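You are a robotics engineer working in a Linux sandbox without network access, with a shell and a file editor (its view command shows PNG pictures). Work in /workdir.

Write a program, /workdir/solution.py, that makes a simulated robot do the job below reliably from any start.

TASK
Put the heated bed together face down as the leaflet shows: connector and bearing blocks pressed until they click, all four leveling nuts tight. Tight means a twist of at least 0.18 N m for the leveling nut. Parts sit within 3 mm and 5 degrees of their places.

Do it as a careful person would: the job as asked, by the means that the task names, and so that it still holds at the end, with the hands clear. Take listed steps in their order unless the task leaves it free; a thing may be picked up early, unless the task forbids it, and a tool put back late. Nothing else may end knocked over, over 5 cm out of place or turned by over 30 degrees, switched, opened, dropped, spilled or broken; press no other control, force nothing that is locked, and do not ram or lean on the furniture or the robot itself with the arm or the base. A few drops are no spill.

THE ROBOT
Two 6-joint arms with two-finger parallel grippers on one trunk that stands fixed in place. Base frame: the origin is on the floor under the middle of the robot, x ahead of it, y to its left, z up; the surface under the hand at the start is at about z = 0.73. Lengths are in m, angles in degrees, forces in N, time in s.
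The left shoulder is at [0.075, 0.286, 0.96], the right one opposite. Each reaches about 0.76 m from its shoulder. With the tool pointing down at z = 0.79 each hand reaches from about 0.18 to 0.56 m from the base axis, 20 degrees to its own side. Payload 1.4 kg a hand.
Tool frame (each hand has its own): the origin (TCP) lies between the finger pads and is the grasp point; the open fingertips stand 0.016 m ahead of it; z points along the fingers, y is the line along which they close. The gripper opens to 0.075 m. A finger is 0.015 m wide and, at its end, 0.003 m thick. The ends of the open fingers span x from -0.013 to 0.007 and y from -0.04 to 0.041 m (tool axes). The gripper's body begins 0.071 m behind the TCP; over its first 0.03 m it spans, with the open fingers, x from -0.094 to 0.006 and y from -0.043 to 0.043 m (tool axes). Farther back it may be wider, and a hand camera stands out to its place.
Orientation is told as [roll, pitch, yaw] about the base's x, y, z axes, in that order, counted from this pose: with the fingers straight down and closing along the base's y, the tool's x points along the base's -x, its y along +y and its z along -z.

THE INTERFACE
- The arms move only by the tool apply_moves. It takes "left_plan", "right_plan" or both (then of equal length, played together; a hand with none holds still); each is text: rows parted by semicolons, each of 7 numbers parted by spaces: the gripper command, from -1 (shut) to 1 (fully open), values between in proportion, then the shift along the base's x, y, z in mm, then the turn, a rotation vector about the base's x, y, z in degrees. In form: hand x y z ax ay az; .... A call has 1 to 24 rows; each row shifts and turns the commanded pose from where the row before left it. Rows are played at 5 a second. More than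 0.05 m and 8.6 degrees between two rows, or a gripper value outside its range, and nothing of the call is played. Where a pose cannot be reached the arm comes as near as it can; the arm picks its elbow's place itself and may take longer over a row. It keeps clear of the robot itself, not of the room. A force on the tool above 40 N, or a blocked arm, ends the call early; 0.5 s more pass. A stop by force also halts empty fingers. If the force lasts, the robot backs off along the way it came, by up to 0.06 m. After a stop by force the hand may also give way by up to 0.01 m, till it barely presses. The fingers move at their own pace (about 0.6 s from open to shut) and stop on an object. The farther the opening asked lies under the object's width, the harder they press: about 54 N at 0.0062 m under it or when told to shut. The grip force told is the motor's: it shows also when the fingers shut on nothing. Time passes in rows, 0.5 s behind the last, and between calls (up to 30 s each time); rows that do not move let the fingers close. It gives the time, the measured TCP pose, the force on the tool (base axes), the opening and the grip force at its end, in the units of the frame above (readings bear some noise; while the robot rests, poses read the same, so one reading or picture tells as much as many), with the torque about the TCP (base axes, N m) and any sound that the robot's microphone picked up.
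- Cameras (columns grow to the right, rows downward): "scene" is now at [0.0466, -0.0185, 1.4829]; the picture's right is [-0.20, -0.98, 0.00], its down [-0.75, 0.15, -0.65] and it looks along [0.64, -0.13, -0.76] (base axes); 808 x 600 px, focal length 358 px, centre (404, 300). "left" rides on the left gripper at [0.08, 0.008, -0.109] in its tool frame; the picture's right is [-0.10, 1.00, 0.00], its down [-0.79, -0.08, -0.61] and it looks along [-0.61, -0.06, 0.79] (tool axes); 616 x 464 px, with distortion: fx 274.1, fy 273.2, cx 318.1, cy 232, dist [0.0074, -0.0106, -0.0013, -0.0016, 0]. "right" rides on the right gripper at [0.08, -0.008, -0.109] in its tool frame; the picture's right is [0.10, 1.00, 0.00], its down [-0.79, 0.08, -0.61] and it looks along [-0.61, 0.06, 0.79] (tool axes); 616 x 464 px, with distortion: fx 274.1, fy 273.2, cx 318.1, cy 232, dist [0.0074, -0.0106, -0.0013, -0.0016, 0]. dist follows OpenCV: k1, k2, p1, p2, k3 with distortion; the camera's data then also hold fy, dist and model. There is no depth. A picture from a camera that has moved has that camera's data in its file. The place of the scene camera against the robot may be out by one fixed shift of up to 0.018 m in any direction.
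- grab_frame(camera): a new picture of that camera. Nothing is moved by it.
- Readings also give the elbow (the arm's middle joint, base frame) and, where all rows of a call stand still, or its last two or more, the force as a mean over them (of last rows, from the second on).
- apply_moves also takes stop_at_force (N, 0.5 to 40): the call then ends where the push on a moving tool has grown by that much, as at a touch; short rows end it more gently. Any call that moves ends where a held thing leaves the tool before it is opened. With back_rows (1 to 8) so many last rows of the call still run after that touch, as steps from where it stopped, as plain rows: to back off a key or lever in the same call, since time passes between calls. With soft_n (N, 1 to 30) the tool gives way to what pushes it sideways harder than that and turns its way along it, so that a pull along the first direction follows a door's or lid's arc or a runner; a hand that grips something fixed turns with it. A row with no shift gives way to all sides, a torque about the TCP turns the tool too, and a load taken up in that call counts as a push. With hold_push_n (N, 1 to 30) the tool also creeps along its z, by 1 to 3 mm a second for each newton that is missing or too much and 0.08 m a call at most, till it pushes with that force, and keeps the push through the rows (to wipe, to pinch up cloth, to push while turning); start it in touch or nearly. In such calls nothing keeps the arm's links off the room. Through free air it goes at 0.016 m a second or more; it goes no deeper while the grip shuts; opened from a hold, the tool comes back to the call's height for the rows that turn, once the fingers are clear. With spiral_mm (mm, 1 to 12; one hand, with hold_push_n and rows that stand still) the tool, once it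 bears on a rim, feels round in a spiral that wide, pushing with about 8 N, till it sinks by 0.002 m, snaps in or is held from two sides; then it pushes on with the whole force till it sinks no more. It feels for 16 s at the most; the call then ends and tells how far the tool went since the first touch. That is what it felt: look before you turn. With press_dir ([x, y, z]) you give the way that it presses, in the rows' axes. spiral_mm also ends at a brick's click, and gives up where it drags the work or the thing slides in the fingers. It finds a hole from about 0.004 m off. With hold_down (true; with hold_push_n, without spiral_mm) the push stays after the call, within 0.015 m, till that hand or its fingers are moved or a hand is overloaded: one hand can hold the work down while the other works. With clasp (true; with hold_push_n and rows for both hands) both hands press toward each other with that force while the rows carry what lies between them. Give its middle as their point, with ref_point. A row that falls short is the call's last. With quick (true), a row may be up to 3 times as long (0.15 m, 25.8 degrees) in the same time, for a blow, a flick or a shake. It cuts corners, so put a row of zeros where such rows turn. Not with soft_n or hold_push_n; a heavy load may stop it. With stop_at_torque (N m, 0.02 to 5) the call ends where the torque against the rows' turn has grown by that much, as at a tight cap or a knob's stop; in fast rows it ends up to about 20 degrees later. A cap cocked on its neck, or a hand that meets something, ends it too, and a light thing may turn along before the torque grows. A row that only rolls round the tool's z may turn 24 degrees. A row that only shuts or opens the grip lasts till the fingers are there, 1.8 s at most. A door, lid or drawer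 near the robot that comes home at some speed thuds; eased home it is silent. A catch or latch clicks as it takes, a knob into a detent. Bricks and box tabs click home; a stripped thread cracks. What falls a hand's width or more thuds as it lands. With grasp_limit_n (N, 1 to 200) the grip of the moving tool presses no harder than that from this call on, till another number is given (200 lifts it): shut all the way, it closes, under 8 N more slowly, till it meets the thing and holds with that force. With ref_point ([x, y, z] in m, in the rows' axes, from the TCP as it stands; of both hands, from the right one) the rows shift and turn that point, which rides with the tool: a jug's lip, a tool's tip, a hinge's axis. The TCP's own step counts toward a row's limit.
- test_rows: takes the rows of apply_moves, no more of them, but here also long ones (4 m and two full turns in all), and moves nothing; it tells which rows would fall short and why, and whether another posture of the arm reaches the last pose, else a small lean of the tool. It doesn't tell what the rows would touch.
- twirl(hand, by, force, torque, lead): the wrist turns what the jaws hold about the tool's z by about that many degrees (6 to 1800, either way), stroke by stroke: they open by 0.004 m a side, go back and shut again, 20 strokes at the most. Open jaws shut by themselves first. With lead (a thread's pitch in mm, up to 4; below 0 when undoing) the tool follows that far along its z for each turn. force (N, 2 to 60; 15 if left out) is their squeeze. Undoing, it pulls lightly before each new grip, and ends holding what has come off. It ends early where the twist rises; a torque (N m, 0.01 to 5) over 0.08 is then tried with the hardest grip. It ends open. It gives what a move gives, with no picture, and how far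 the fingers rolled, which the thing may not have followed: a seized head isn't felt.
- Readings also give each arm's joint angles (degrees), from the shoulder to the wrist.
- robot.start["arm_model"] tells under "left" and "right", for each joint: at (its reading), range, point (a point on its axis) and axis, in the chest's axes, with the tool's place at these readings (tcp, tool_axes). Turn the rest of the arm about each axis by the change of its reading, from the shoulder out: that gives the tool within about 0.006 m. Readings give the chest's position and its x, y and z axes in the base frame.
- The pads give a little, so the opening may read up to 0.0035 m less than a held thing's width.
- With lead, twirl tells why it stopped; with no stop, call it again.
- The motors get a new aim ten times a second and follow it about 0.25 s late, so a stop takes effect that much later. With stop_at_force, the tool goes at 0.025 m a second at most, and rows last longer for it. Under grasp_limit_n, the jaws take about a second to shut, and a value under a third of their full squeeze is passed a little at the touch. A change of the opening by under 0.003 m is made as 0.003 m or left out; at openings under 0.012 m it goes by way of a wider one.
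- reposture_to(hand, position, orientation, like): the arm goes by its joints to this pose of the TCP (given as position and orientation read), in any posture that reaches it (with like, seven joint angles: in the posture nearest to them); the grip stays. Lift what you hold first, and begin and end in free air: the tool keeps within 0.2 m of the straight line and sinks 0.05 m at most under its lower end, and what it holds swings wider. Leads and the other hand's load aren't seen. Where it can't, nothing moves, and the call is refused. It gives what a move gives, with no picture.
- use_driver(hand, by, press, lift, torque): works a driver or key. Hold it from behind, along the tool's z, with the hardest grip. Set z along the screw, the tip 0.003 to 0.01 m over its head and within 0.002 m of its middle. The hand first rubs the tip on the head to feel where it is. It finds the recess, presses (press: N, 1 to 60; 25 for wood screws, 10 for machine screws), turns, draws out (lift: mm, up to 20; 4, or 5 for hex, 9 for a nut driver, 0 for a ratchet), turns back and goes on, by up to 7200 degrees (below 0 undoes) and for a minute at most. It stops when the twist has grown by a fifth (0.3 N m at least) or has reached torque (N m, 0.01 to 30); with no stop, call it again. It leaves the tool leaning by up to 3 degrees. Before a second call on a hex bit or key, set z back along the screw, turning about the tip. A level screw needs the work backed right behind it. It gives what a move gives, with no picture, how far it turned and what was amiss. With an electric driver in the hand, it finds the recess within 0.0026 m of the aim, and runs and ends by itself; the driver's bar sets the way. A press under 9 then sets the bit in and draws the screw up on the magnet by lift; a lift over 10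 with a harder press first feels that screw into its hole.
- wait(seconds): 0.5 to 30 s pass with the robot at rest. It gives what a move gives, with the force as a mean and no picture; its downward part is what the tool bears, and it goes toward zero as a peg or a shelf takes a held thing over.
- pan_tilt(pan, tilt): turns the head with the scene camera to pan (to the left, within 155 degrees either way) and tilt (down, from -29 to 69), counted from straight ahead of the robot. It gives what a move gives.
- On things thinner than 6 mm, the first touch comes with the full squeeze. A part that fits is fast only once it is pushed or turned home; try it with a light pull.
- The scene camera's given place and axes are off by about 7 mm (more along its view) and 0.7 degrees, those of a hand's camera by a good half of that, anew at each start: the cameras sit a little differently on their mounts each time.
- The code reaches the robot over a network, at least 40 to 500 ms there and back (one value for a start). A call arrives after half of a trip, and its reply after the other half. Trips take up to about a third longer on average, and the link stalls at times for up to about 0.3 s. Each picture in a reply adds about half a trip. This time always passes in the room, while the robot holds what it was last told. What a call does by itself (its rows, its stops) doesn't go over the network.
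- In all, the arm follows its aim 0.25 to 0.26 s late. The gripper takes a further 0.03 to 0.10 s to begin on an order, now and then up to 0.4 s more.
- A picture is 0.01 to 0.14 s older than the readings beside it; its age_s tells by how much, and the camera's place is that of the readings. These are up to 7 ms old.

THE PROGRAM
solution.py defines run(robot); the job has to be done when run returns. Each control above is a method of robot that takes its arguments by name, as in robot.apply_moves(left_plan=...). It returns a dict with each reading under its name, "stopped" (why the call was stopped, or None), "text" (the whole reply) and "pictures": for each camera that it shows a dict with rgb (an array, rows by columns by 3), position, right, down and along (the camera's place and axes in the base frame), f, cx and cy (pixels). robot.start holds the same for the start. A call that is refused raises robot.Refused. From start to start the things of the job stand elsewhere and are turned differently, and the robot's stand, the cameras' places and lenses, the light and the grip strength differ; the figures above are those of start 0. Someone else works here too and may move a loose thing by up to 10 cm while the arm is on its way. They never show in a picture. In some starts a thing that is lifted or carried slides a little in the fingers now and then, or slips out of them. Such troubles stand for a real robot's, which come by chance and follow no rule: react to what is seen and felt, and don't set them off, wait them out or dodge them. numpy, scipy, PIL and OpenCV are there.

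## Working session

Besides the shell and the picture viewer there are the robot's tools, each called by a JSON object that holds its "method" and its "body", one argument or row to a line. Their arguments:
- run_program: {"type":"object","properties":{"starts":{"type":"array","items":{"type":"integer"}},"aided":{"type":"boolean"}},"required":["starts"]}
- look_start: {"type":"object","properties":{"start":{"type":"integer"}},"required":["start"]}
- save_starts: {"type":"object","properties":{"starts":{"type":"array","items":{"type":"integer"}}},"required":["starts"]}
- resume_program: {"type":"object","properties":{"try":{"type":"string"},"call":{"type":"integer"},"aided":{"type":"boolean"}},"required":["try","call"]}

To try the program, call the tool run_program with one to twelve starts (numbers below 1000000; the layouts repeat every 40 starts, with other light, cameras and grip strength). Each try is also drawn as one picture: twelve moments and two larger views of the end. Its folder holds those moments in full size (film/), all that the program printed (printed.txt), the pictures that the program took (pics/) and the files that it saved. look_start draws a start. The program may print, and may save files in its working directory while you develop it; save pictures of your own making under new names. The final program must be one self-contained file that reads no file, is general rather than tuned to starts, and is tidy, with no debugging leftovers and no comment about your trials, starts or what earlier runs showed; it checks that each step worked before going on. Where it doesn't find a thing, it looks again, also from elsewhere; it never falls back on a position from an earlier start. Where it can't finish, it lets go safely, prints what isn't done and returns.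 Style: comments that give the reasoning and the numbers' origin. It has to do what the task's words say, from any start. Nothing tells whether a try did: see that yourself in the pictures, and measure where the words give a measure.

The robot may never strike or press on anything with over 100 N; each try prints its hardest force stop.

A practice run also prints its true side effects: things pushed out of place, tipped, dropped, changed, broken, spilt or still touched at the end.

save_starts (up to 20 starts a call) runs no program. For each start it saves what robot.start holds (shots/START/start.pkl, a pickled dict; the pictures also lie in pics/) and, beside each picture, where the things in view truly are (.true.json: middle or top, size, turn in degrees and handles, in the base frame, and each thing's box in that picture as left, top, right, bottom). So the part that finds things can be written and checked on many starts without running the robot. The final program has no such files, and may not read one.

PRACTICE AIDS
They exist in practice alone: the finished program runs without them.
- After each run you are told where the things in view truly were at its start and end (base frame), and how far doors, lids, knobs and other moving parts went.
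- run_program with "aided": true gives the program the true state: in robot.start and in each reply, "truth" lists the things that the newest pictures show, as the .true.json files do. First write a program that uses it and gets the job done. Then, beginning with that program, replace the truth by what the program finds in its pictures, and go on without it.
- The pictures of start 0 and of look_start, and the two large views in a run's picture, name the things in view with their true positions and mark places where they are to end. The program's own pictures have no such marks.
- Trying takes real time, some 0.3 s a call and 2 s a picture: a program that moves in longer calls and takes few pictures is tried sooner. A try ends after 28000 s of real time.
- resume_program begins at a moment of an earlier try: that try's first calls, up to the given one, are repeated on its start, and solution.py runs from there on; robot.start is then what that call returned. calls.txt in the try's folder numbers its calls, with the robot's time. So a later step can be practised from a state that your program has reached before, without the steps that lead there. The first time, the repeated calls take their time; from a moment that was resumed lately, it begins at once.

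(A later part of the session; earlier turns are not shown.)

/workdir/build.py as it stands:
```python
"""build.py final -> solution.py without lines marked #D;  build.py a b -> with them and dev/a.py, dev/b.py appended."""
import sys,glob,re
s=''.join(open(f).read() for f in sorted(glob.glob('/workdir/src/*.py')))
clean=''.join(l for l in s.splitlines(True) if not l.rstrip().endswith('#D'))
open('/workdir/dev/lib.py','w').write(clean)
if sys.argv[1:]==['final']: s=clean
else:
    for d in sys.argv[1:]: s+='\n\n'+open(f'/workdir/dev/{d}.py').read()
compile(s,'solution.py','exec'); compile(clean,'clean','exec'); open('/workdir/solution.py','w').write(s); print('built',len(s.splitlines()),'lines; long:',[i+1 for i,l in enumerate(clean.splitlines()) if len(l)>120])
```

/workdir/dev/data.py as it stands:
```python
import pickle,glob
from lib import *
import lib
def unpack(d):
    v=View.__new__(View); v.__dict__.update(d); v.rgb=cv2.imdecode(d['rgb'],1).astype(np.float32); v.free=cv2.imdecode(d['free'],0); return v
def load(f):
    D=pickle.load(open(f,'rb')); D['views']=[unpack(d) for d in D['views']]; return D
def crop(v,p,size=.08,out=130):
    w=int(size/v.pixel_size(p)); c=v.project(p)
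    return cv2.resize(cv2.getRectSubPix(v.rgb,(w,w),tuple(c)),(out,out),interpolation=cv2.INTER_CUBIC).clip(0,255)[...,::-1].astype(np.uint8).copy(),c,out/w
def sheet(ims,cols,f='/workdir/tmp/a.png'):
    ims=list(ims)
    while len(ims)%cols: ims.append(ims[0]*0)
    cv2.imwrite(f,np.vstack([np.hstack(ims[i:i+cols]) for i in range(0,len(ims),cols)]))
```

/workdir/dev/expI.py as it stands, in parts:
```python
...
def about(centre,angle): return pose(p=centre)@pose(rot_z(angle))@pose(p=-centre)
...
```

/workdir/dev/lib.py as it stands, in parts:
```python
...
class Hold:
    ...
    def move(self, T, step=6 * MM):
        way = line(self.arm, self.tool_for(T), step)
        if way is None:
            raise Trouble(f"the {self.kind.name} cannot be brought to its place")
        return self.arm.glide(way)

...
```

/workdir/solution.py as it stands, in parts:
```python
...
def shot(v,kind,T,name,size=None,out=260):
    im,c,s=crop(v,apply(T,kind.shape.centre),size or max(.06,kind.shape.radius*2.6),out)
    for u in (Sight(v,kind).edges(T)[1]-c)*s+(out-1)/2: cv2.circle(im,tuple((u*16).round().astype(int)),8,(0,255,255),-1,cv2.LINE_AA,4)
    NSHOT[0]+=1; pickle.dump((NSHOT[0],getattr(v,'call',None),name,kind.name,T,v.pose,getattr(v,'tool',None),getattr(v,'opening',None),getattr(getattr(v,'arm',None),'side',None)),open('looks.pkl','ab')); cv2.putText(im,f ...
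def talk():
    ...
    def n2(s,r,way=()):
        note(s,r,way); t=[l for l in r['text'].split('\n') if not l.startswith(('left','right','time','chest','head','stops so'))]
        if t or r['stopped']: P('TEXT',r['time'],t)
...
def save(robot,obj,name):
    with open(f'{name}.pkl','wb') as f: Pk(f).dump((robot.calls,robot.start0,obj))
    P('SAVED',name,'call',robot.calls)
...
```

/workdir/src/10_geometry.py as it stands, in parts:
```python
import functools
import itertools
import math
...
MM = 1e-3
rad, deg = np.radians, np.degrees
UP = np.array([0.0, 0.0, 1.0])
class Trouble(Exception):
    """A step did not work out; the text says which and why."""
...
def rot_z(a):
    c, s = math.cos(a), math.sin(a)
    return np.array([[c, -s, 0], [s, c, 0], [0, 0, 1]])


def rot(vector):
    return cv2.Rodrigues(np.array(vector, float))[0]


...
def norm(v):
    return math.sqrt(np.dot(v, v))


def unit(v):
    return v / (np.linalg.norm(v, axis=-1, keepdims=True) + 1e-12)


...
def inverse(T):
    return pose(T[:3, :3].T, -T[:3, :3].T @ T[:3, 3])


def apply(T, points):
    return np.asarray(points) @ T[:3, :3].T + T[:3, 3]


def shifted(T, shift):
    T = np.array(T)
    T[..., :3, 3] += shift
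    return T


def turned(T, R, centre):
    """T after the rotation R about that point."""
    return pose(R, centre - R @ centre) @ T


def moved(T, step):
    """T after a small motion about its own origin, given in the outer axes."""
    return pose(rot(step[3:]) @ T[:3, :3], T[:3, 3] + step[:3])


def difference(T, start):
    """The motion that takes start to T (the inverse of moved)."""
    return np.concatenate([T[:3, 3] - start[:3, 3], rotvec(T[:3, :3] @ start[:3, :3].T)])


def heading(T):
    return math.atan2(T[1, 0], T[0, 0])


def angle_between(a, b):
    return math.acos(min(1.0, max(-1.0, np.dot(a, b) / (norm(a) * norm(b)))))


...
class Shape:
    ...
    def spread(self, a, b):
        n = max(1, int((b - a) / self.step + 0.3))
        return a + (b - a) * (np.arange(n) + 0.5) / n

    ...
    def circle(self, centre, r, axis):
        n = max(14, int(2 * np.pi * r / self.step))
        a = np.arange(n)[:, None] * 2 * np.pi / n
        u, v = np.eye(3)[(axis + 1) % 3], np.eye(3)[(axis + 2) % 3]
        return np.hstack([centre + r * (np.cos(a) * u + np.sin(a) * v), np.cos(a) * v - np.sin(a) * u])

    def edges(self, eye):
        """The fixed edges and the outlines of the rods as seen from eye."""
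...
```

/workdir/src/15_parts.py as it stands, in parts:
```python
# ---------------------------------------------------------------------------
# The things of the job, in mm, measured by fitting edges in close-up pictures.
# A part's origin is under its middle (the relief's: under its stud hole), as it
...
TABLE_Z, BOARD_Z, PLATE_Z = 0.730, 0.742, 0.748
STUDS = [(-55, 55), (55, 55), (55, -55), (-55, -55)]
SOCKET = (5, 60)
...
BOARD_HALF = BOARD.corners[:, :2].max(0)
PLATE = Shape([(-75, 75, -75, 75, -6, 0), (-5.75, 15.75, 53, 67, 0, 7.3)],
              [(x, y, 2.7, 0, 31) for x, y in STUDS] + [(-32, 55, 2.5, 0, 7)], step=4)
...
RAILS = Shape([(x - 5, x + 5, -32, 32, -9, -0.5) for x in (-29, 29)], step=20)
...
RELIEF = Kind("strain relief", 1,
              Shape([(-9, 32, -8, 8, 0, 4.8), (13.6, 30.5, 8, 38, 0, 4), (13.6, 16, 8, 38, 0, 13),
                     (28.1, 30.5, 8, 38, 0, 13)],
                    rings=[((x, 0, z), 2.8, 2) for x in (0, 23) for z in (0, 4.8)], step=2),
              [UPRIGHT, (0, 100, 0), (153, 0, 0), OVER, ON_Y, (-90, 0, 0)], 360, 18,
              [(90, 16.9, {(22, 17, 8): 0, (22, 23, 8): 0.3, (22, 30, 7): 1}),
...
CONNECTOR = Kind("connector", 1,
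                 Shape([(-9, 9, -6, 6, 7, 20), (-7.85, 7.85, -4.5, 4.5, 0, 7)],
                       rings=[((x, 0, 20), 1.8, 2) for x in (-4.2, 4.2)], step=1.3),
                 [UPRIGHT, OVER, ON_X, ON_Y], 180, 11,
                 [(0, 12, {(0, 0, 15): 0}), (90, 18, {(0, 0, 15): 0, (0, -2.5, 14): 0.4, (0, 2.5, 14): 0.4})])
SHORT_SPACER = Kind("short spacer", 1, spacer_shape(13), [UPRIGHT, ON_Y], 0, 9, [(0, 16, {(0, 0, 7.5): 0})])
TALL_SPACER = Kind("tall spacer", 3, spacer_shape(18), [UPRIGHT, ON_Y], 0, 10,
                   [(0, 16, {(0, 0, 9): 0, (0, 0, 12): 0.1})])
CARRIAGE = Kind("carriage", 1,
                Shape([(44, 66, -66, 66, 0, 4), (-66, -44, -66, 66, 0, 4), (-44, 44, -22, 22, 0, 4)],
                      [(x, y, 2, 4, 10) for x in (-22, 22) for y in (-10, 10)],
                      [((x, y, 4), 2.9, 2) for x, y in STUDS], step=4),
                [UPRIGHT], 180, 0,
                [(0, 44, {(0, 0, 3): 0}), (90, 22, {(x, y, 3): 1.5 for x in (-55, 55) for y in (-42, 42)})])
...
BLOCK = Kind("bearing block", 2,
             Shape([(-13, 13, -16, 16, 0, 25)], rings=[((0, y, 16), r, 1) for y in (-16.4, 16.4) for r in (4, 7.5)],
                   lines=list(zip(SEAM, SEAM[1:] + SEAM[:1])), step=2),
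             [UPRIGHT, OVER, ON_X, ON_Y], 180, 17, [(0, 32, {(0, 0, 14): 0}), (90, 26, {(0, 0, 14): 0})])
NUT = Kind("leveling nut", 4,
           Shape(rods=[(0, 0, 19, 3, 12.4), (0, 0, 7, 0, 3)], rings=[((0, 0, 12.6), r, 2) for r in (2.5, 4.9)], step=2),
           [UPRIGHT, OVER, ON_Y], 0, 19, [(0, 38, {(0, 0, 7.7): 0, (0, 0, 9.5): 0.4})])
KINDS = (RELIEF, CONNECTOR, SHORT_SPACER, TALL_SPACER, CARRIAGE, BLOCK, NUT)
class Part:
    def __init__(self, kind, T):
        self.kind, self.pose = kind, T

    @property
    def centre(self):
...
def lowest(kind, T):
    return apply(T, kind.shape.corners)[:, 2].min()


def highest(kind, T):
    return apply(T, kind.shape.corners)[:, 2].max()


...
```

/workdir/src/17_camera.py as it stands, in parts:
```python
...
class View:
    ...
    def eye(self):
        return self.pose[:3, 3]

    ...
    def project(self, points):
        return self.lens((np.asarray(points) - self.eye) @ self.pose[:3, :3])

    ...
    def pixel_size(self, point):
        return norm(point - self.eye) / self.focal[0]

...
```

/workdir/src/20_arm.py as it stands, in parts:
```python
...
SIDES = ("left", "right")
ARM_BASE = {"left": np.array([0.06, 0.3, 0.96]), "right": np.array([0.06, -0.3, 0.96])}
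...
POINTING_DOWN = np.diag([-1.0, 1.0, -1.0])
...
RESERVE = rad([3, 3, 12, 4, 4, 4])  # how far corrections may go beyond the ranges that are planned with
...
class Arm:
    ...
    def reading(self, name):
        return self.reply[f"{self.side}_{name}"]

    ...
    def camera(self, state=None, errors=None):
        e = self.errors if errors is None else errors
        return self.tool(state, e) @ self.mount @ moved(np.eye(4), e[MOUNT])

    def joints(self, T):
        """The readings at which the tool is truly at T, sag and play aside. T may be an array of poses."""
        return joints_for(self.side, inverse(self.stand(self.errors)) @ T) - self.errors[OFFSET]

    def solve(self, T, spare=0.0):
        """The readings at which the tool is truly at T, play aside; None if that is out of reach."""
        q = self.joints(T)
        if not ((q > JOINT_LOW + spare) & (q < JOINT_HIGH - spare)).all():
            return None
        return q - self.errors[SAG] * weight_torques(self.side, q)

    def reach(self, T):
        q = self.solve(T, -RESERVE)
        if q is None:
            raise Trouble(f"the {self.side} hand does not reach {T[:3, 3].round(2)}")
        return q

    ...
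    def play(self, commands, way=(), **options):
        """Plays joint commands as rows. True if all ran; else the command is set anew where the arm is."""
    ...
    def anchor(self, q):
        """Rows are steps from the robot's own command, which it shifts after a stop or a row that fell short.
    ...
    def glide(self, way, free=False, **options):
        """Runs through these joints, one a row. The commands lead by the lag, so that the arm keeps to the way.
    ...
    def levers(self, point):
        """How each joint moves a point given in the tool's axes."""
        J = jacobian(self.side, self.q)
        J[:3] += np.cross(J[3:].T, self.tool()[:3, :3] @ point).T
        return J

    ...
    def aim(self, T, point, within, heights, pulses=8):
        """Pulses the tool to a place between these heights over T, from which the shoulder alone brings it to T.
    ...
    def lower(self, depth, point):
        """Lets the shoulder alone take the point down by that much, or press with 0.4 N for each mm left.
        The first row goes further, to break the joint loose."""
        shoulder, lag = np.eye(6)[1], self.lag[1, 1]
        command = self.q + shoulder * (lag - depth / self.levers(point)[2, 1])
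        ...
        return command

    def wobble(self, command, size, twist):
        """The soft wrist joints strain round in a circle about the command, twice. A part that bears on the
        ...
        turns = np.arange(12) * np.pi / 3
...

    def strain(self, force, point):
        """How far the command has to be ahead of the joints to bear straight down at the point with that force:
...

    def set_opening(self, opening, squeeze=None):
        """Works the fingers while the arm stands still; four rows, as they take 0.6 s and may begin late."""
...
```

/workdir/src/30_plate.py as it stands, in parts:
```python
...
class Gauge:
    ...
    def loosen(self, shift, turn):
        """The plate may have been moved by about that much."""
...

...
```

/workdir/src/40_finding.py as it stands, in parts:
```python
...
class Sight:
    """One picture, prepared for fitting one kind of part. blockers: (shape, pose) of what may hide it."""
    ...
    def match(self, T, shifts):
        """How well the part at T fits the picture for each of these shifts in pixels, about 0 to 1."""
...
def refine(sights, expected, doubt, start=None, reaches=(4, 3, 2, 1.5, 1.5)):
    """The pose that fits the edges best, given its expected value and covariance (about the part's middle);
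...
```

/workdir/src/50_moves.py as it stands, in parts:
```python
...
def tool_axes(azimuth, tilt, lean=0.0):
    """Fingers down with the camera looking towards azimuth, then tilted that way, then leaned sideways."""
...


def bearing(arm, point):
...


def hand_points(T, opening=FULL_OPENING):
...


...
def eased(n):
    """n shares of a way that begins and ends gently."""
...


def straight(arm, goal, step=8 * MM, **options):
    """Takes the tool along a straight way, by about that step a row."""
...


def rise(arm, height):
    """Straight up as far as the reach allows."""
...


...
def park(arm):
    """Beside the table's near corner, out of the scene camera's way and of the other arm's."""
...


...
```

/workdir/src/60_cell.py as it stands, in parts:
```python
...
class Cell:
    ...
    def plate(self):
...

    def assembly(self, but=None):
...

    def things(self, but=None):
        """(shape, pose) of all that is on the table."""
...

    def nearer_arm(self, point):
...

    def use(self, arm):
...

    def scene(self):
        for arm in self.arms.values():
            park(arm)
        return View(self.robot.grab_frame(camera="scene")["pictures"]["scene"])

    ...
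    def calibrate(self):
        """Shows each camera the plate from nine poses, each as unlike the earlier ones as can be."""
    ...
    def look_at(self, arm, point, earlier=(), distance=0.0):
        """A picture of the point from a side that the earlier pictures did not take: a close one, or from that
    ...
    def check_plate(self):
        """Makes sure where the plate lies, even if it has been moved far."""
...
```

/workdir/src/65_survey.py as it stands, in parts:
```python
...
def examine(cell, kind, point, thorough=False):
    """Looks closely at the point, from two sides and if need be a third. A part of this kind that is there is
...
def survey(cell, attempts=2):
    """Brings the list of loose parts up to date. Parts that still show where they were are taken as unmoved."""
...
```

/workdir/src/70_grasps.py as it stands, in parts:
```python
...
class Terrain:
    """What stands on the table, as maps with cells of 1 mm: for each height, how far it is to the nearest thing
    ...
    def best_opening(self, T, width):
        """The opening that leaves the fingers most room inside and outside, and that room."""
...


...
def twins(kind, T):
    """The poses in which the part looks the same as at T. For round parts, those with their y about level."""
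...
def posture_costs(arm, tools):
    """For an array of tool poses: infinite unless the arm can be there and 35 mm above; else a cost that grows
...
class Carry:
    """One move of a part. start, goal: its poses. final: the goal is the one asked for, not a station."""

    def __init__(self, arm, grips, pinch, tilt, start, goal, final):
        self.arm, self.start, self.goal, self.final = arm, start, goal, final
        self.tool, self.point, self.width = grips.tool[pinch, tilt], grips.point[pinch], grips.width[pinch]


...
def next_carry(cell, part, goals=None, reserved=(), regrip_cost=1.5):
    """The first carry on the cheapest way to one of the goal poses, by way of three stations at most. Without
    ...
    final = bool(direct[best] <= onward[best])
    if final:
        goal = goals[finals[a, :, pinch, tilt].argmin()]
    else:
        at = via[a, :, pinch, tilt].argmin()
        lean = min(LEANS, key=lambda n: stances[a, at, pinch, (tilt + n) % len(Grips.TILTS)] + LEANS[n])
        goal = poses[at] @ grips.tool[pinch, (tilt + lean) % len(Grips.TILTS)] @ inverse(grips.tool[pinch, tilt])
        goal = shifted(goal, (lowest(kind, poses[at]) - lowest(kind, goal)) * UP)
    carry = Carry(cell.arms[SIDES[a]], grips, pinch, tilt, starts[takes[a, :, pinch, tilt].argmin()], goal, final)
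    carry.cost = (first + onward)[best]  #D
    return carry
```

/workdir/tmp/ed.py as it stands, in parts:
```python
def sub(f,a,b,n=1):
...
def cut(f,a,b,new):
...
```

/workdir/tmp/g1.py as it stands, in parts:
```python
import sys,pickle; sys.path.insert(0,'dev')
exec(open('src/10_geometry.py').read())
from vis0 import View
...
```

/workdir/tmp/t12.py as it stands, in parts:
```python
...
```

View /workdir/start0/pics/000_scene.png

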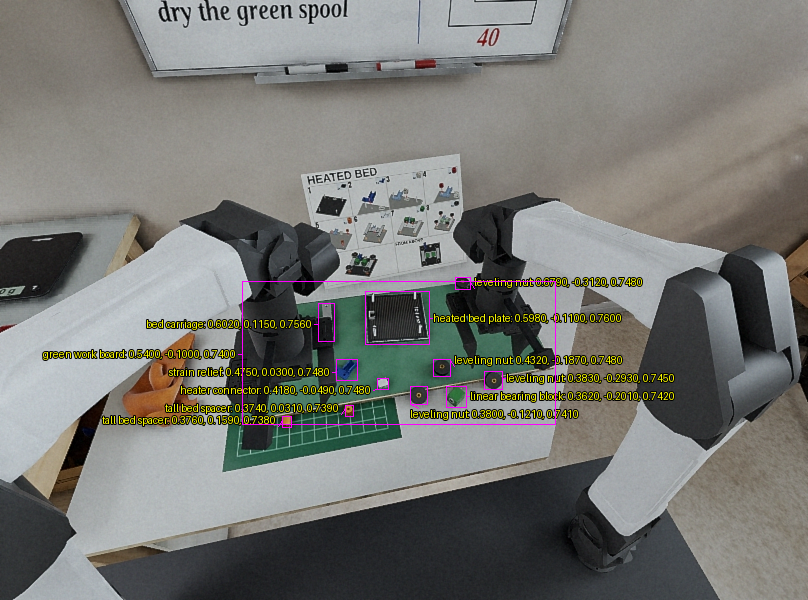

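```bash
cd /workdir && python3 -c "
import json,glob
f=sorted(glob.glob('shots/30/pics/*scene*.true.json'))[0]
d=json.load(open(f))
print(type(d))
for t in (d if isinstance(d,list) else d.get('things',d)): print(t)
"; ls runs | tail -30; ls tmp | head -100; cat tmp/ed.py; cat tmp/t13.py
```

```text
<class 'dict'>
{'name': 'heated bed plate', 'centre': [0.455, 0.0, 0.76], 'size': [0.15, 0.15, 0.037], 'yaw': -90.0, 'tilt': 0, 'foot_top_z': [0.742, 0.779], 'box': [371, 249, 445, 314]}
{'name': 'strain relief', 'centre': [0.281, 0.241, 0.744], 'size': [0.041, 0.046, 0.013], 'yaw': 46.0, 'tilt': 33, 'foot_top_z': [0.721, 0.766], 'box': [264, 343, 298, 367]}
{'name': 'tall bed spacer', 'centre': [0.265, 0.089, 0.739], 'size': [0.016, 0.016, 0.018], 'yaw': -40.0, 'tilt': 0, 'foot_top_z': [0.73, 0.748], 'box': [356, 363, 365, 374]}
{'name': 'tall bed spacer', 'centre': [0.336, 0.072, 0.751], 'size': [0.016, 0.016, 0.018], 'yaw': -176.0, 'tilt': 0, 'foot_top_z': [0.742, 0.76], 'box': [367, 326, 375, 337]}
{'name': 'short bed spacer', 'centre': [0.444, 0.317, 0.748], 'size': [0.016, 0.016, 0.013], 'yaw': 71.0, 'tilt': 0, 'foot_top_z': [0.742, 0.755], 'box': [251, 278, 260, 288]}
{'name': 'tall bed spacer', 'centre': [0.497, 0.11, 0.751], 'size': [0.016, 0.016, 0.018], 'yaw': 34.0, 'tilt': 0, 'foot_top_z': [0.742, 0.76]}
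{'name': 'bed carriage', 'centre': [0.502, 0.215, 0.756], 'size': [0.132, 0.132, 0.01], 'yaw': -90.0, 'tilt': 0, 'foot_top_z': [0.751, 0.761], 'box': [272, 233, 300, 286]}
{'name': 'heater connector', 'centre': [0.338, 0.203, 0.748], 'size': [0.018, 0.012, 0.02], 'yaw': 80.0, 'tilt': 90, 'foot_top_z': [0.742, 0.754], 'box': [298, 324, 310, 337]}
{'name': 'linear bearing block', 'centre': [0.34, -0.007, 0.754], 'size': [0.026, 0.032, 0.025], 'yaw': -136.0, 'tilt': 0, 'foot_top_z': [0.742, 0.767], 'box': [401, 318, 422, 341]}
{'name': 'linear bearing block', 'centre': [0.54, -0.244, 0.754], 'size': [0.026, 0.032, 0.025], 'yaw': 12.0, 'tilt': 0, 'foot_top_z': [0.742, 0.767]}
{'name': 'leveling nut', 'centre': [0.517, -0.168, 0.748], 'size': [0.038, 0.038, 0.013], 'yaw': 51.0, 'tilt': 0, 'foot_top_z': [0.742, 0.755]}
{'name': 'leveling nut', 'centre': [0.336, -0.313, 0.748], 'size': [0.038, 0.038, 0.013], 'yaw': -11.0, 'tilt': 0, 'foot_top_z': [0.742, 0.755], 'box': [557, 323, 579, 343]}
{'name': 'leveling nut', 'centre': [0.571, -0.078, 0.748], 'size': [0.038, 0.038, 0.013], 'yaw': 173.0, 'tilt': 0, 'foot_top_z': [0.742, 0.755], 'box': [435, 227, 445, 243]}
{'name': 'leveling nut', 'centre': [0.318, -0.227, 0.748], 'size': [0.038, 0.038, 0.013], 'yaw': 7.0, 'tilt': 0, 'foot_top_z': [0.742, 0.755], 'box': [515, 333, 534, 352]}
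{'name': 'green work board', 'centre': [0.44, 0.0, 0.74], 'size': [0.7, 0.3, 0.021], 'yaw': -90.0, 'tilt': 0, 'foot_top_z': [0.73, 0.751], 'box': [226, 229, 589, 359]}
009_start19
009_start24
009_start27
009_start9
010_start24
010_start28
011_start28
012_start28
013_start28
013_start39
014_start39
015_start39
016_start28
016_start39
016_start8
017_start28
017_start39
017_start8
018_start28
018_start39
018_start8
019_start28
019_start30
019_start39
019_start8
020_start30
021_start30
022_start30
023_start1
023_start10
D.pkl
a.png
an1.py
an2.py
an3.py
an4.py
an5.py
an6.py
an7.py
an8.py
b.png
cal28.py
ed.py
fit10.pkl
fit28.pkl
fit39.pkl
fitdim.py
g1.py
k1.py
k2.py
m.jpg
mont.py
rect.py
rect2.py
t1.py
t10.py
t11.py
t12.py
t13.py
t14.py
t15.py
t16.py
t2.py
t3.py
t4.py
t5.py
t6.py
t7.py
t8.py
t9.py
tab.py
tab2.py
v1.py
v2.py
v3.py
views28.pkl
def sub(f,a,b,n=1):
    f='/workdir/'+f; s=open(f).read(); assert s.count(a)>=1,(f,a); assert n==0 or s.count(a)==n,(f,a,s.count(a)); open(f,'w').write(s.replace(a,b))
def cut(f,a,b,new):
    f='/workdir/'+f; s=open(f).read(); assert s.count(a)==1,(f,a,s.count(a)); i=s.index(a); j=s.index(b,i+1) if b else len(s); open(f,'w').write(s[:i]+new+s[j:])
import sys,time; sys.path.insert(0,'dev'); sys.path.insert(0,'tmp')
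from data import *
from t12 import KEY
np.set_printoptions(precision=1,suppress=True,linewidth=200)
def draw(v,kind,T,size=None,out=130):
    p=apply(T,kind.shape.centre); im,c,s=crop(v,p,size or kind.shape.radius*3.2,out)
    _,px,_,_=Sight(v,kind).edges(T)
    for u in (px-c)*s+(out-1)/2: cv2.circle(im,tuple((u*16).round().astype(int)),6,(0,255,255),-1,cv2.LINE_AA,4)
    return im
if __name__=='__main__':
 ims=[]; rng=np.random.default_rng(0)
 for st in sys.argv[1:]:
    D=load(f'runs/009_start{st}/data.pkl'); V=[v for v in D['views'] if v.tag=='cal']; B=find_board(V)
    for i,t in enumerate(D['truth']):
        ks=[k for k in KINDS if KEY[k] in t['name']]; vs=[v for v in D['views'] if v.tag==i]
        if not ks or not vs: continue
        k=ks[0]; p=apply(D['W'],t['centre']); t0=time.time()
        T,s=fit_part(k,vs,B,p+rng.normal(size=3)*(.004,.004,.002)); Tt=inverse(D['W'])@T
        dy=deg(heading(Tt))-t['yaw']; per=deg(k.period) or 1; dy=(dy+per/2)%per-per/2
        print(st,i,KEY[k],f'{s:.2f}',(apply(Tt,k.shape.centre)-t['centre'])*1e3,'tilt',round(deg(angle_between(T[:3,2],UP))),t['tilt'],'dyaw',round(dy,1),f'{time.time()-t0:.1f}s')
        ims+=[draw(v,k,T) for v in vs[:2]]
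 sheet(ims,10)
```

```bash
cd /workdir && cat > src/75_handling.py <<'EOF'


# ---------------------------------------------------------------------------
# Taking and setting down. Squeezes are in N: a light one first, so that a part is
# centred rather than flipped; a firm one, in which parts do not slide; and the
# hardest, for pressing.
# ---------------------------------------------------------------------------

LIGHT, FIRM, HARDEST = 10, 35, 200
TCP = np.zeros(3)


def grips_it(arm, width):
    """The pads give by up to 3.5 mm; a part that sits askew reads a little wider."""
    return -5 * MM < arm.opening - width < 2.5 * MM


def hover_over(arm, terrain, T, opening, least):
    """Brings the open hand over T, at least that high and with 9 mm of room, which a glide's end needs."""
    heights = least + np.arange(0, 50, 4) * MM
    ways = [shifted(T, height * UP) for height in heights if arm.solve(shifted(T, height * UP), -RESERVE) is not None]
    if not ways:
        raise Trouble(f"the {arm.side} hand does not reach {T[:3, 3].round(2)}")
    travel(arm, arm.reach(ways[np.minimum(terrain.room(ways, opening), 9 * MM).argmax()]))


def descend(arm, T, room):
    """Straight down to T. A glide may stray by some mm; with less room than that the way is made in pulses."""
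    if room > 9 * MM:
        straight(arm, T, free=True)
    else:
        for height in np.arange(-arm.gap(T, TCP)[2], 3 * MM, -5 * MM):
            arm.aim(shifted(T, height * UP), TCP, (max(0.4 * room, MM), rad(3), rad(3)), (-2 * MM, 2 * MM), 4)
    settle(arm, T)


def settle(arm, T):
    arm.aim(T, TCP, (1.2 * MM, rad(2.5), rad(2.5)), (-1 * MM, 1.2 * MM), 5)


class Hold:
    """A part in a hand. seen: its pose in the hand camera's axes, which no error of the arm's model touches."""

    def __init__(self, cell, part, carry, seen):
        self.cell, self.part, self.carry, self.seen = cell, part, carry, seen
        self.arm, self.kind = carry.arm, part.kind
        self.on_tool, self.view = inverse(self.arm.tool()) @ self.arm.camera() @ seen, None

    @property
    def pose(self):
        return self.arm.tool() @ self.on_tool

    @property
    def point(self):
        return self.on_tool[:3, 3]

    def tool_for(self, T):
        return T @ inverse(self.on_tool)

    def look(self, shift=(0.03, 0.2, 0.3), turn=(0.5, 1, 0.5), slid=False, **options):
        """Measures the part in the fingers, and the plate in the same picture. Gives the part's pose.
        shift, turn: by how much it may have moved: level between the pads, along the closing line, and up.
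        slid: it may also have slid or swung much further, as it has been carried or pressed."""
        if not grips_it(self.arm, self.carry.width):
            raise Trouble(f"the {self.kind.name} has slipped out of the fingers")
        view = self.view = self.cell.look(self.arm, [(self.kind.shape, self.pose)], **options)
        sight, expected = Sight(view, self.kind, self.cell.assembly()), view.pose @ self.seen
        closing, pinch = view.tool[:3, 1], apply(expected, self.carry.point)
        level = unit(np.cross(closing, UP))
        axes = np.array([level, closing, np.cross(level, closing)]).T
        lever = apply(expected, self.kind.shape.centre) - pinch
        reaches = (8, 6, 4, 3, 2, 1.5) if max(shift) > 1 else (4, 3, 2, 1.5, 1.5)
        T, score = refine([sight], expected, spread(shift, turn, axes, lever), reaches=reaches)
        if slid or score < FITS:
            starts = [shifted(turned(expected, rot(closing * swing), pinch), axes[:, 2] * slide)
                      for swing in rad([-14, -7, 0, 7, 14]) for slide in np.arange(-9, 6.1, 0.75) * MM]
            start = max(starts, key=lambda start: sight.match(start, np.zeros((1, 2)))[0])
            other, better = refine([sight], start, spread((0.1, 0.7, 1), (1, 4, 1), axes, lever))
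            P('   slid?', score, better, mmdeg(difference(other, T))) if better > score + 0.03 else 0  #D
            if better > score + 0.05:
                T, score = other, better
        shot(view, self.kind, T, f'{score:.2f} {view.on_plate}')  #D
        P('   look', score, view.on_plate, 'S' * options.get('strained', 0), 'moved', mmdeg(np.kron(np.eye(2), axes.T) @ difference(T, expected)), truth_gap(self.cell, Part(self.kind, T)))  #D
        if score < 0.2:
            raise Trouble(f"the {self.kind.name} does not sit in the fingers as it should")
        self.seen, self.part.pose = inverse(view.pose) @ T, T
        if not options.get("strained"):
            self.on_tool = inverse(self.arm.tool()) @ T
        return T

    def rests_at(self, z):
        """The part was last seen bearing on something of known height. That tells its distance from the camera,
        which a picture alone tells only to some 2 mm."""
        T, ray = self.part.pose, unit(self.part.centre - self.view.eye)
        slide = ray * np.clip((z - T[2, 3]) / ray[2], -5 * MM, 5 * MM)
        self.part.pose = shifted(T, slide)
        self.seen = inverse(self.view.pose) @ self.part.pose
        self.on_tool = shifted(self.on_tool, self.view.tool[:3, :3].T @ slide)
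        P('   depth fix', slide @ ray * 1e3, slide * 1e3)  #D

    def travel(self, tool):
        travel(self.arm, self.arm.reach(tool), apply(self.on_tool, self.kind.shape.corners))

    def lift(self, height):
        """Straight up, or down, by that much."""
        return straight(self.arm, shifted(self.arm.tool(), height * UP), 4 * MM)

    def let_go(self):
        """Opens as far as there is room, and leaves straight upwards. The part has to be entered where it is."""
        opening, _ = Terrain(self.cell.things()).best_opening(self.arm.tool(), self.carry.width)
        self.arm.set_opening(opening)
        self.cell.hold = None
        rise(self.arm, 35 * MM)


def take(cell, part, carry):
    """Picks the part up. It is measured once more from above, as it may have been moved, and from between the
    fingers, where the camera's own place no longer matters."""
    arm, kind, part.pose = cell.use(carry.arm), part.kind, carry.start
    terrain = Terrain(cell.things())
    opening, room = terrain.best_opening(part.pose @ carry.tool, carry.width)
    arm.set_opening(opening, LIGHT)
    cell.doubtful.append(part)
    tips = hand_points(part.pose @ carry.tool, opening)[:, 2].min()
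    hover_over(arm, terrain, part.pose @ carry.tool, opening, highest(kind, part.pose) + 5 * MM - tips)
    for above in (True, False):
        view = cell.look(arm)
        doubt = spread((2, 2, 0.3), (0.5, 0.5, 3)) if above else spread((1.5, 1.5, 0.1), (0.3, 0.3, 2))
        T, score = refine([Sight(view, kind, cell.assembly())], part.pose, doubt, reaches=(6, 4, 3, 2, 1.5))
        P('  take', kind.name, score, mmdeg(difference(T, part.pose)), view.on_plate, 'open', opening * 1e3, 'room', room * 1e3, 'gap', mmdeg(arm.gap(T @ carry.tool, TCP)), truth_gap(cell, Part(kind, T))); shot(view, kind, T, f'take {score:.2f}')  #D
        if above and score < FITS:
            raise Trouble(f"the {kind.name} is no longer where it was")
        if score > 0.3:
            part.pose = T
        if above:
            descend(arm, part.pose @ carry.tool, room)
    settle(arm, part.pose @ carry.tool)
    arm.set_opening(0)
    arm.set_opening(0, FIRM)
    P('  shut', arm.opening * 1e3, carry.width * 1e3, arm.reading('grip_force'))  #D
    if not grips_it(arm, carry.width):
        arm.set_opening(opening)
        raise Trouble(f"the fingers did not get hold of the {kind.name}")
    cell.loose.remove(part)
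    hold = cell.hold = Hold(cell, part, carry, inverse(arm.camera()) @ part.pose)
    hold.look((0.1, 2.5, 0.5), (2, 1, 3))
    rise(arm, 25 * MM)
    return hold


def set_down(hold, goal):
    """Sets the part down at that pose, with the hand as it was planned, and makes sure how it came to lie."""
    cell, arm, kind = hold.cell, hold.arm, hold.kind
    tool = goal @ hold.carry.tool
    hold.travel(shifted(tool, 20 * MM * UP))
    with contextlib.suppress(Trouble):  # however it sits, this is the way to put it right
        hold.look(slid=True)
    tool = shifted(tool, max(lowest(kind, goal) - lowest(kind, tool @ hold.on_tool), -2 * MM) * UP)
    straight(arm, shifted(tool, 6 * MM * UP), 5 * MM)
    arm.aim(tool, hold.point, (3 * MM, rad(2), rad(8)), (1.5 * MM, 6 * MM), 4)
    arm.lower(3 * MM - arm.gap(tool, hold.point)[2], hold.point)
    P('  set', mmdeg(difference(hold.pose, goal)))  #D
    hold.part.pose = hold.pose
    cell.loose.append(hold.part)
    cell.doubtful.append(hold.part)
    hold.let_go()
    cell.loose.remove(hold.part)
    part = examine(cell, kind, hold.part.centre) or examine(cell, kind, hold.part.centre, thorough=True)
    if part is None:
        raise Trouble(f"the {kind.name} is not where it was set down")
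    return part
EOF
cat > src/80_fitting.py <<'EOF'


# ---------------------------------------------------------------------------
# Putting a part on. The holes are at most half a mm wider than their pegs, and
# cameras and pulses are good to about one; the pegs' round tips and a search
# make up the rest.
# ---------------------------------------------------------------------------

# Where to try, in steps along and across the camera's line of sight. A single picture tells least along it.
SEARCH = [(0, 0), (0, 0), (1, 0), (-1, 0), (0.5, 0.8), (0.5, -0.8), (-0.5, 0.8), (-0.5, -0.8), (2, 0), (-2, 0), (0, 0)]


class Fit:
    """How a part meets a peg or socket, in mm and degrees. entry: how high over its seat. deep: by how much it
    has sunk from there once it has found the way. pitch: the step of the search. within: the allowed miss across,
    in lean and in turn. twist: of the wobble. finish: what takes it on from there, and tells whether that worked."""

    def __init__(self, entry, deep, pitch, within, twist=0, finish=None):
        self.entry, self.deep, self.pitch, self.twist, self.finish = entry * MM, deep * MM, pitch * MM, rad(twist), finish
        self.within = np.array([within[0] * MM, *rad(within[1:])])


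def off_seat(hold, seat, **options):
    """Looks how far the part, which bears on the assembly, is from its seat."""
    hold.cell.gauge.loosen(0.4 * MM, rad(0.2))
    at = difference(hold.look(strained=True, at_plate=True, **options), hold.cell.plate @ seat)
    P('  at', sighted(hold, at), 'read', sighted(hold, difference(hold.pose, hold.cell.plate @ seat))[:3], hold.arm.reading('force'))  #D
    return at


def line_up(hold, seat, fit, offset):
    """Brings the part to where the shoulder alone lowers it onto the entry, or to that offset from it, by turns
    looking and pulsing. Gives the pose that it will have there."""
    cell, arm = hold.cell, hold.arm
    for left in range(3, -1, -1):
        hold.look(at_plate=True)
        if hold.view.on_plate is None and not left:
            raise Trouble("the bed plate is no longer where it was")
        along = unit((hold.pose[:3, 3] - hold.view.eye) * (1, 1, 0))
        target = shifted(cell.plate @ seat, offset[0] * along + offset[1] * np.cross(UP, along) + fit.entry * UP)
        shoulder, gap = arm.levers(hold.point)[:, 1], difference(target, hold.pose)
        miss = shoulder * gap[2] / shoulder[2] - gap
        near = (np.array([norm(miss[:2]), norm(miss[3:5]), abs(miss[5])]) < 1.3 * fit.within).all()
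        if not left or (near and -8 * MM < gap[2] < 0 and hold.view.on_plate is not None):
            P('  try', offset * 1e3, 'looks', 4 - left, 'miss', sighted(hold, miss), 'height', -gap[2] * 1e3)  #D
            return target
        arm.aim(hold.tool_for(target), hold.point, fit.within, (1.5 * MM, 6 * MM))


def start_on(hold, seat, fit):
    """Lowers the part, which hangs over its seat on the plate, here and there until it goes on."""
    arm, measured = hold.arm, False
    for offset in np.array(SEARCH) * fit.pitch:
        entry = (hold.cell.plate @ seat)[2, 3] + fit.entry
        hold.lift(entry + 5 * MM - hold.pose[2, 3])
        if arm.adrift:
            arm.anchor(arm.q)
        line_up(hold, seat, fit, offset)
        command = arm.lower(hold.pose[2, 3] - entry + fit.deep + 7 * MM, hold.point)  # presses with 3 to 5 N
        for size in rad([1.2, 2.5]):
            if hold.pose[2, 3] > entry - fit.deep - 2 * MM:
                arm.wobble(command, size, fit.twist + size / 2)
        at = off_seat(hold, seat)
        if at[2] < fit.entry - fit.deep and norm(at[:2]) < 5 * MM:
            if not fit.finish or fit.finish(hold, seat):
                return
        elif not measured and norm(at[:2]) < 5 * MM:
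            hold.rests_at(entry)
            measured = True
    raise Trouble(f"the {hold.kind.name} does not go on")


def slide_home(hold, seat):
    """Down the stud, 12 mm at a time, and at last 4 mm more than is left, which presses with about 2 N."""
    height = hold.part.pose[2, 3] - (hold.cell.plate @ seat)[2, 3]
    for _ in range(4):
        last = height < 14 * MM
        hold.lift(-height - 4 * MM if last else -12 * MM)
        height = off_seat(hold, seat, slid=True)[2]
        if last and height < 2.5 * MM:
            return True
    return False


def press(arm, point):
    """Bears straight down at a point of the tool, harder and harder until there is a snap. True if there was one.
    Beyond some 30 N the robot takes the arm for blocked, and ends the push by itself."""
    start, heard, command = arm.q, len(arm.sounds), arm.q
    for force in range(8, 44, 7):
        command = start + arm.strain(force, point)
        going = arm.play([start + arm.strain(force - 3, point), command, command])
        P('  press', force, going, arm.reading('force'), deg(arm.q - start), arm.sounds[heard:])  #D
        if not going or arm.sounds[heard:]:
            break
    if not arm.adrift:
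        arm.play([arm.q + share * (command - arm.q) for share in (0.6, 0.3, 0)])
    return bool({"snap", "click"} & set(arm.sounds[heard:]))


def press_home(hold, seat):
    hold.arm.set_opening(0, HARDEST)
    snapped = press(hold.arm, hold.point)
    if snapped:
        return True
    hold.arm.set_opening(0, FIRM)
    off_seat(hold, seat, slid=True)
    return False


def put_on(hold, seat, fits):
    """Carries the part to its seat on the plate, puts it on and lets go. Gives its entry among the mounted."""
    cell, arm = hold.cell, hold.arm
    hold.travel(hold.tool_for(shifted(cell.plate @ seat, (fits[0].entry + 20 * MM) * UP)))
    hold.look(slid=True, at_plate=True)
    if hold.view.on_plate is None:
        cell.gauge.loosen(2 * MM, rad(1))
    straight(arm, hold.tool_for(shifted(cell.plate @ seat, (fits[0].entry + 12 * MM) * UP)), 5 * MM, free=True)
    for fit in fits:
        start_on(hold, seat, fit)
    part = Part(hold.kind, seat)
    cell.mounted.append(part)
    hold.let_go()
    cell.gauge.loosen(1 * MM, rad(0.5))
    return part


def in_place(cell, part, views=()):
    """Whether a mounted part shows at its seat, within the 3 mm and 5 degrees of the task, in one of these
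    pictures or else in one of two more."""
    views, kind = list(views), part.kind
    for i in range(len(views) + 2):
        if i == len(views):
            centre = apply(cell.plate, part.centre)
            views.append(cell.look_at(cell.nearer_arm(centre), centre, views))
        seat = cell.plate @ part.pose
        sight = Sight(views[i], kind, cell.assembly(but=part))
        T, score = refine([sight], seat, spread((0.5, 0.5, 2), (1.5, 1.5, 2)), reaches=(5, 4, 3, 2, 1.5))
        off = difference(T, seat)
        P('  in place?', kind.name, score, mmdeg(off), views[i].on_plate, truth_gap(cell, Part(kind, seat))); shot(views[i], kind, T, f'in {score:.2f}')  #D
        if score > FITS and norm(off[:3]) < 2.5 * MM and norm(off[3:6 if kind.period else 5]) < rad(4):
            return True
    return False
EOF
cat > src/85_nuts.py <<'EOF'


# ---------------------------------------------------------------------------
# The nuts: six turns of 0.8 mm, then tight. The tool's roll axis passes 44 mm
# beside the fingertips, so a turn of the upright hand takes the whole arm along,
# whose friction drags the plate about. Tilted by 15 degrees, the wrist stays over
# the nut, and only its soft joints move.
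# ---------------------------------------------------------------------------

NUT_WIDTH, STROKE_OPENING, THREAD_LENGTH = 38 * MM, 48 * MM, 5 * MM
TIGHT = 0.30  # N m over the wrist's own friction; the task asks 0.18, and the reading is good to about 0.05


def turn_about(arm, centre, angle, drop, **options):
    """Turns the tool about the vertical through the centre, lowering it at once by drop, as far as the arm
    reaches. Gives the angle that it tried, and whether it ran through."""
    start, way = arm.tool(), [arm.q]
    for t in eased(int(abs(angle) / rad(6.7)) + 1):
        q = arm.solve(shifted(turned(start, rot_z(angle * t), centre), -drop * min(1, 4 * t) * UP), -RESERVE)
        if q is None:
            break
        way.append(q)
    return arm.glide(way[1:] or way, **options)


def start_thread(hold, seat):
    """A first turn in the grip that carried the nut, so that it stays on the stud's tip when that opens."""
    arm, centre = hold.arm, (hold.cell.plate @ seat)[:3, 3]
    turns = -rad(np.arange(0, 46, 5))
    rooms = Terrain(hold.cell.things()).room([turned(arm.tool(), rot_z(a), centre) for a in turns], NUT_WIDTH)
    turn_about(arm, centre, turns[max(np.cumprod(rooms > MM).sum() - 1, 0)], 3 * MM)
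    return True


class Spanner:
    """A hand that works a mounted nut by strokes, each from the azimuth first down to last."""

    def __init__(self, cell, nut):
        self.cell, self.nut, self.terrain = cell, nut, Terrain(cell.things())
        best = (np.inf,)
        for arm, tilt in itertools.product(cell.arms.values(), rad([12, 17, 22, 27, 33])):
            azimuths = bearing(arm, self.seat) + rad(np.arange(-150, 151, 5))
            tools = np.array([self.tool(azimuth, tilt, 0) for azimuth in azimuths])
            room = self.terrain.room(tools, STROKE_OPENING)
            costs = np.where(room > 1.5 * MM, posture_costs(arm, tools) + 2 * np.exp(-room / (3 * MM)), np.inf)
            for last, n in itertools.product(range(len(costs)), range(6, 38, 2)):
                if last + n < len(costs):
                    cost = costs[last:last + n + 1].max() + 60 / n + ((tilt - rad(16)) / rad(12)) ** 2
                    best = min(best, (cost, arm, tilt, azimuths[last + n], azimuths[last]), key=lambda b: b[0])
        if not np.isfinite(best[0]):
            raise Trouble("no hand has room to turn the leveling nut")
        _, self.arm, self.tilt, self.first, self.last = best
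        self.friction = []  # the twist that was read at the ends of free strokes
        P('  spanner', self.arm.side, best[0], 'tilt', deg(self.tilt), 'az', deg(self.first - bearing(self.arm, self.seat)), deg(self.last - bearing(self.arm, self.seat)))  #D

    @property
    def seat(self):
        return apply(self.cell.plate, self.nut.pose[:3, 3])

    def tool(self, azimuth, tilt=None, height=None):
        """The fingertips reach 3.5 mm past the middle of the nut's rim, and a little less far the more the hand is
        tilted, which keeps their corners off the carriage."""
        tilt, height = tilt or self.tilt, self.nut.raised if height is None else height
        R = tool_axes(azimuth, tilt)
        return pose(R, self.seat + (height + 7.7 * MM + max(tilt - rad(17), 0) * 8 * MM) * UP - 12.5 * MM * R[:, 2])

    def azimuth(self):
        ahead = heading(self.arm.tool() @ pose(POINTING_DOWN))
        middle = (self.first + self.last) / 2
        return middle + (ahead - middle + np.pi) % (2 * np.pi) - np.pi

    def look(self):
        """Measures the plate, which a stroke may have pushed, and how high the nut still is."""
        cell, nut = self.cell, self.nut
        cell.gauge.loosen(1.5 * MM, rad(1.5))
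        view = cell.look(self.arm, at_plate=True)
        seat = cell.plate @ nut.pose
        sight = Sight(view, NUT, cell.assembly(but=nut))
        T, score = refine([sight], shifted(seat, nut.raised * UP), spread((0.3, 0.3, 1), 0.5), reaches=(6, 4, 3, 2, 1.5))
        P('  nut', self.arm.reply['time'], score, view.on_plate, mmdeg(difference(T, seat)), 'gap', mmdeg(self.arm.gap(self.tool(self.azimuth()), TCP))[:3], truth_gap(cell, Part(NUT, seat))); shot(view, NUT, T, f'{score:.2f} {view.on_plate}')  #D
        if view.on_plate is None or score < 0.25:
            raise Trouble("the leveling nut or the plate is not where it should be")
        nut.raised = float(np.clip(T[2, 3] - seat[2, 3], 0, THREAD_LENGTH + MM))

    def approach(self, azimuth):
        self.cell.use(self.arm).set_opening(STROKE_OPENING, 12)
        hover_over(self.arm, self.terrain, self.tool(azimuth), STROKE_OPENING, 14 * MM)
        self.look()
        descend(self.arm, self.tool(azimuth), 4 * MM)

    def stroke(self):
        """Goes back open, then turns the nut on in a light grip. False if it met resistance."""
        arm, start = self.arm, self.azimuth()
        shares = eased(int(abs(self.first - start) / rad(7)) + 1)
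        arm.glide([arm.reach(self.tool(start + (self.first - start) * t)) for t in shares])
        self.look()
        arm.aim(self.tool(self.first), TCP, (2 * MM, rad(3), rad(15)), (-1 * MM, 1.5 * MM), 3)
        arm.set_opening(0)
        if not grips_it(arm, NUT_WIDTH):
            raise Trouble("the fingers did not get hold of the leveling nut")
        free = turn_about(arm, self.seat, self.last - self.azimuth(), 1.5 * MM, stop_at_torque=0.12)
        P('  stroke', free, deg(self.azimuth() - self.last), arm.reading('force'), arm.reading('wrist_torque'))  #D
        if free:
            self.friction.append(arm.reading("wrist_torque")[2])
        arm.set_opening(STROKE_OPENING)
        return free

    def tighten(self):
        """Turns on by 2 degrees at a time, bearing down with 10 N so that the plate does not turn along, until
        the twist is enough. False if the stroke ends first."""
        arm, friction = self.arm, np.clip(np.median(self.friction or [0.1]), 0.04, 0.12)
        self.look()
        settle(arm, self.tool(self.azimuth()))
        arm.set_opening(0, FIRM)
        start, tight = arm.tool(), 0
        down = arm.strain(10, apply(inverse(start), self.seat))
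        for angle in np.arange(rad(6), min(self.azimuth() - self.last, rad(100)) + rad(25), rad(2)):
            q = arm.solve(turned(start, rot_z(-angle), self.seat), -RESERVE)
            if q is None or not arm.play([q + down] * 2) or not grips_it(arm, NUT_WIDTH):
                break
            P('  twist', deg(angle), deg(difference(arm.tool(), start)[5]), arm.reading('force'), arm.reading('wrist_torque'), friction)  #D
            tight += arm.reading("wrist_torque")[2] > friction + TIGHT
            if tight == 2:  # a single reading may be noise
                break
        arm.play([arm.q + down / 2, arm.q])
        arm.set_opening(STROKE_OPENING, 12)
        return tight == 2


def screw_down(cell, nut):
    spanner = Spanner(cell, nut)
    spanner.approach(spanner.first)
    turns = 0
    while turns < 12:  # twice what the thread takes
        turns += (spanner.first - spanner.last) / (2 * np.pi)
        if spanner.stroke():
            continue
        rise(spanner.arm, 20 * MM)
        spanner.approach(spanner.first)
        if nut.raised < 2 * MM:
            nut.tight = spanner.tighten()
            if nut.tight:
                rise(spanner.arm, 35 * MM)
                cell.gauge.loosen(2 * MM, rad(2))
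                return
    raise Trouble("the leveling nut does not get tight")
EOF
cat > src/88_near.py <<'EOF'


# ---------------------------------------------------------------------------
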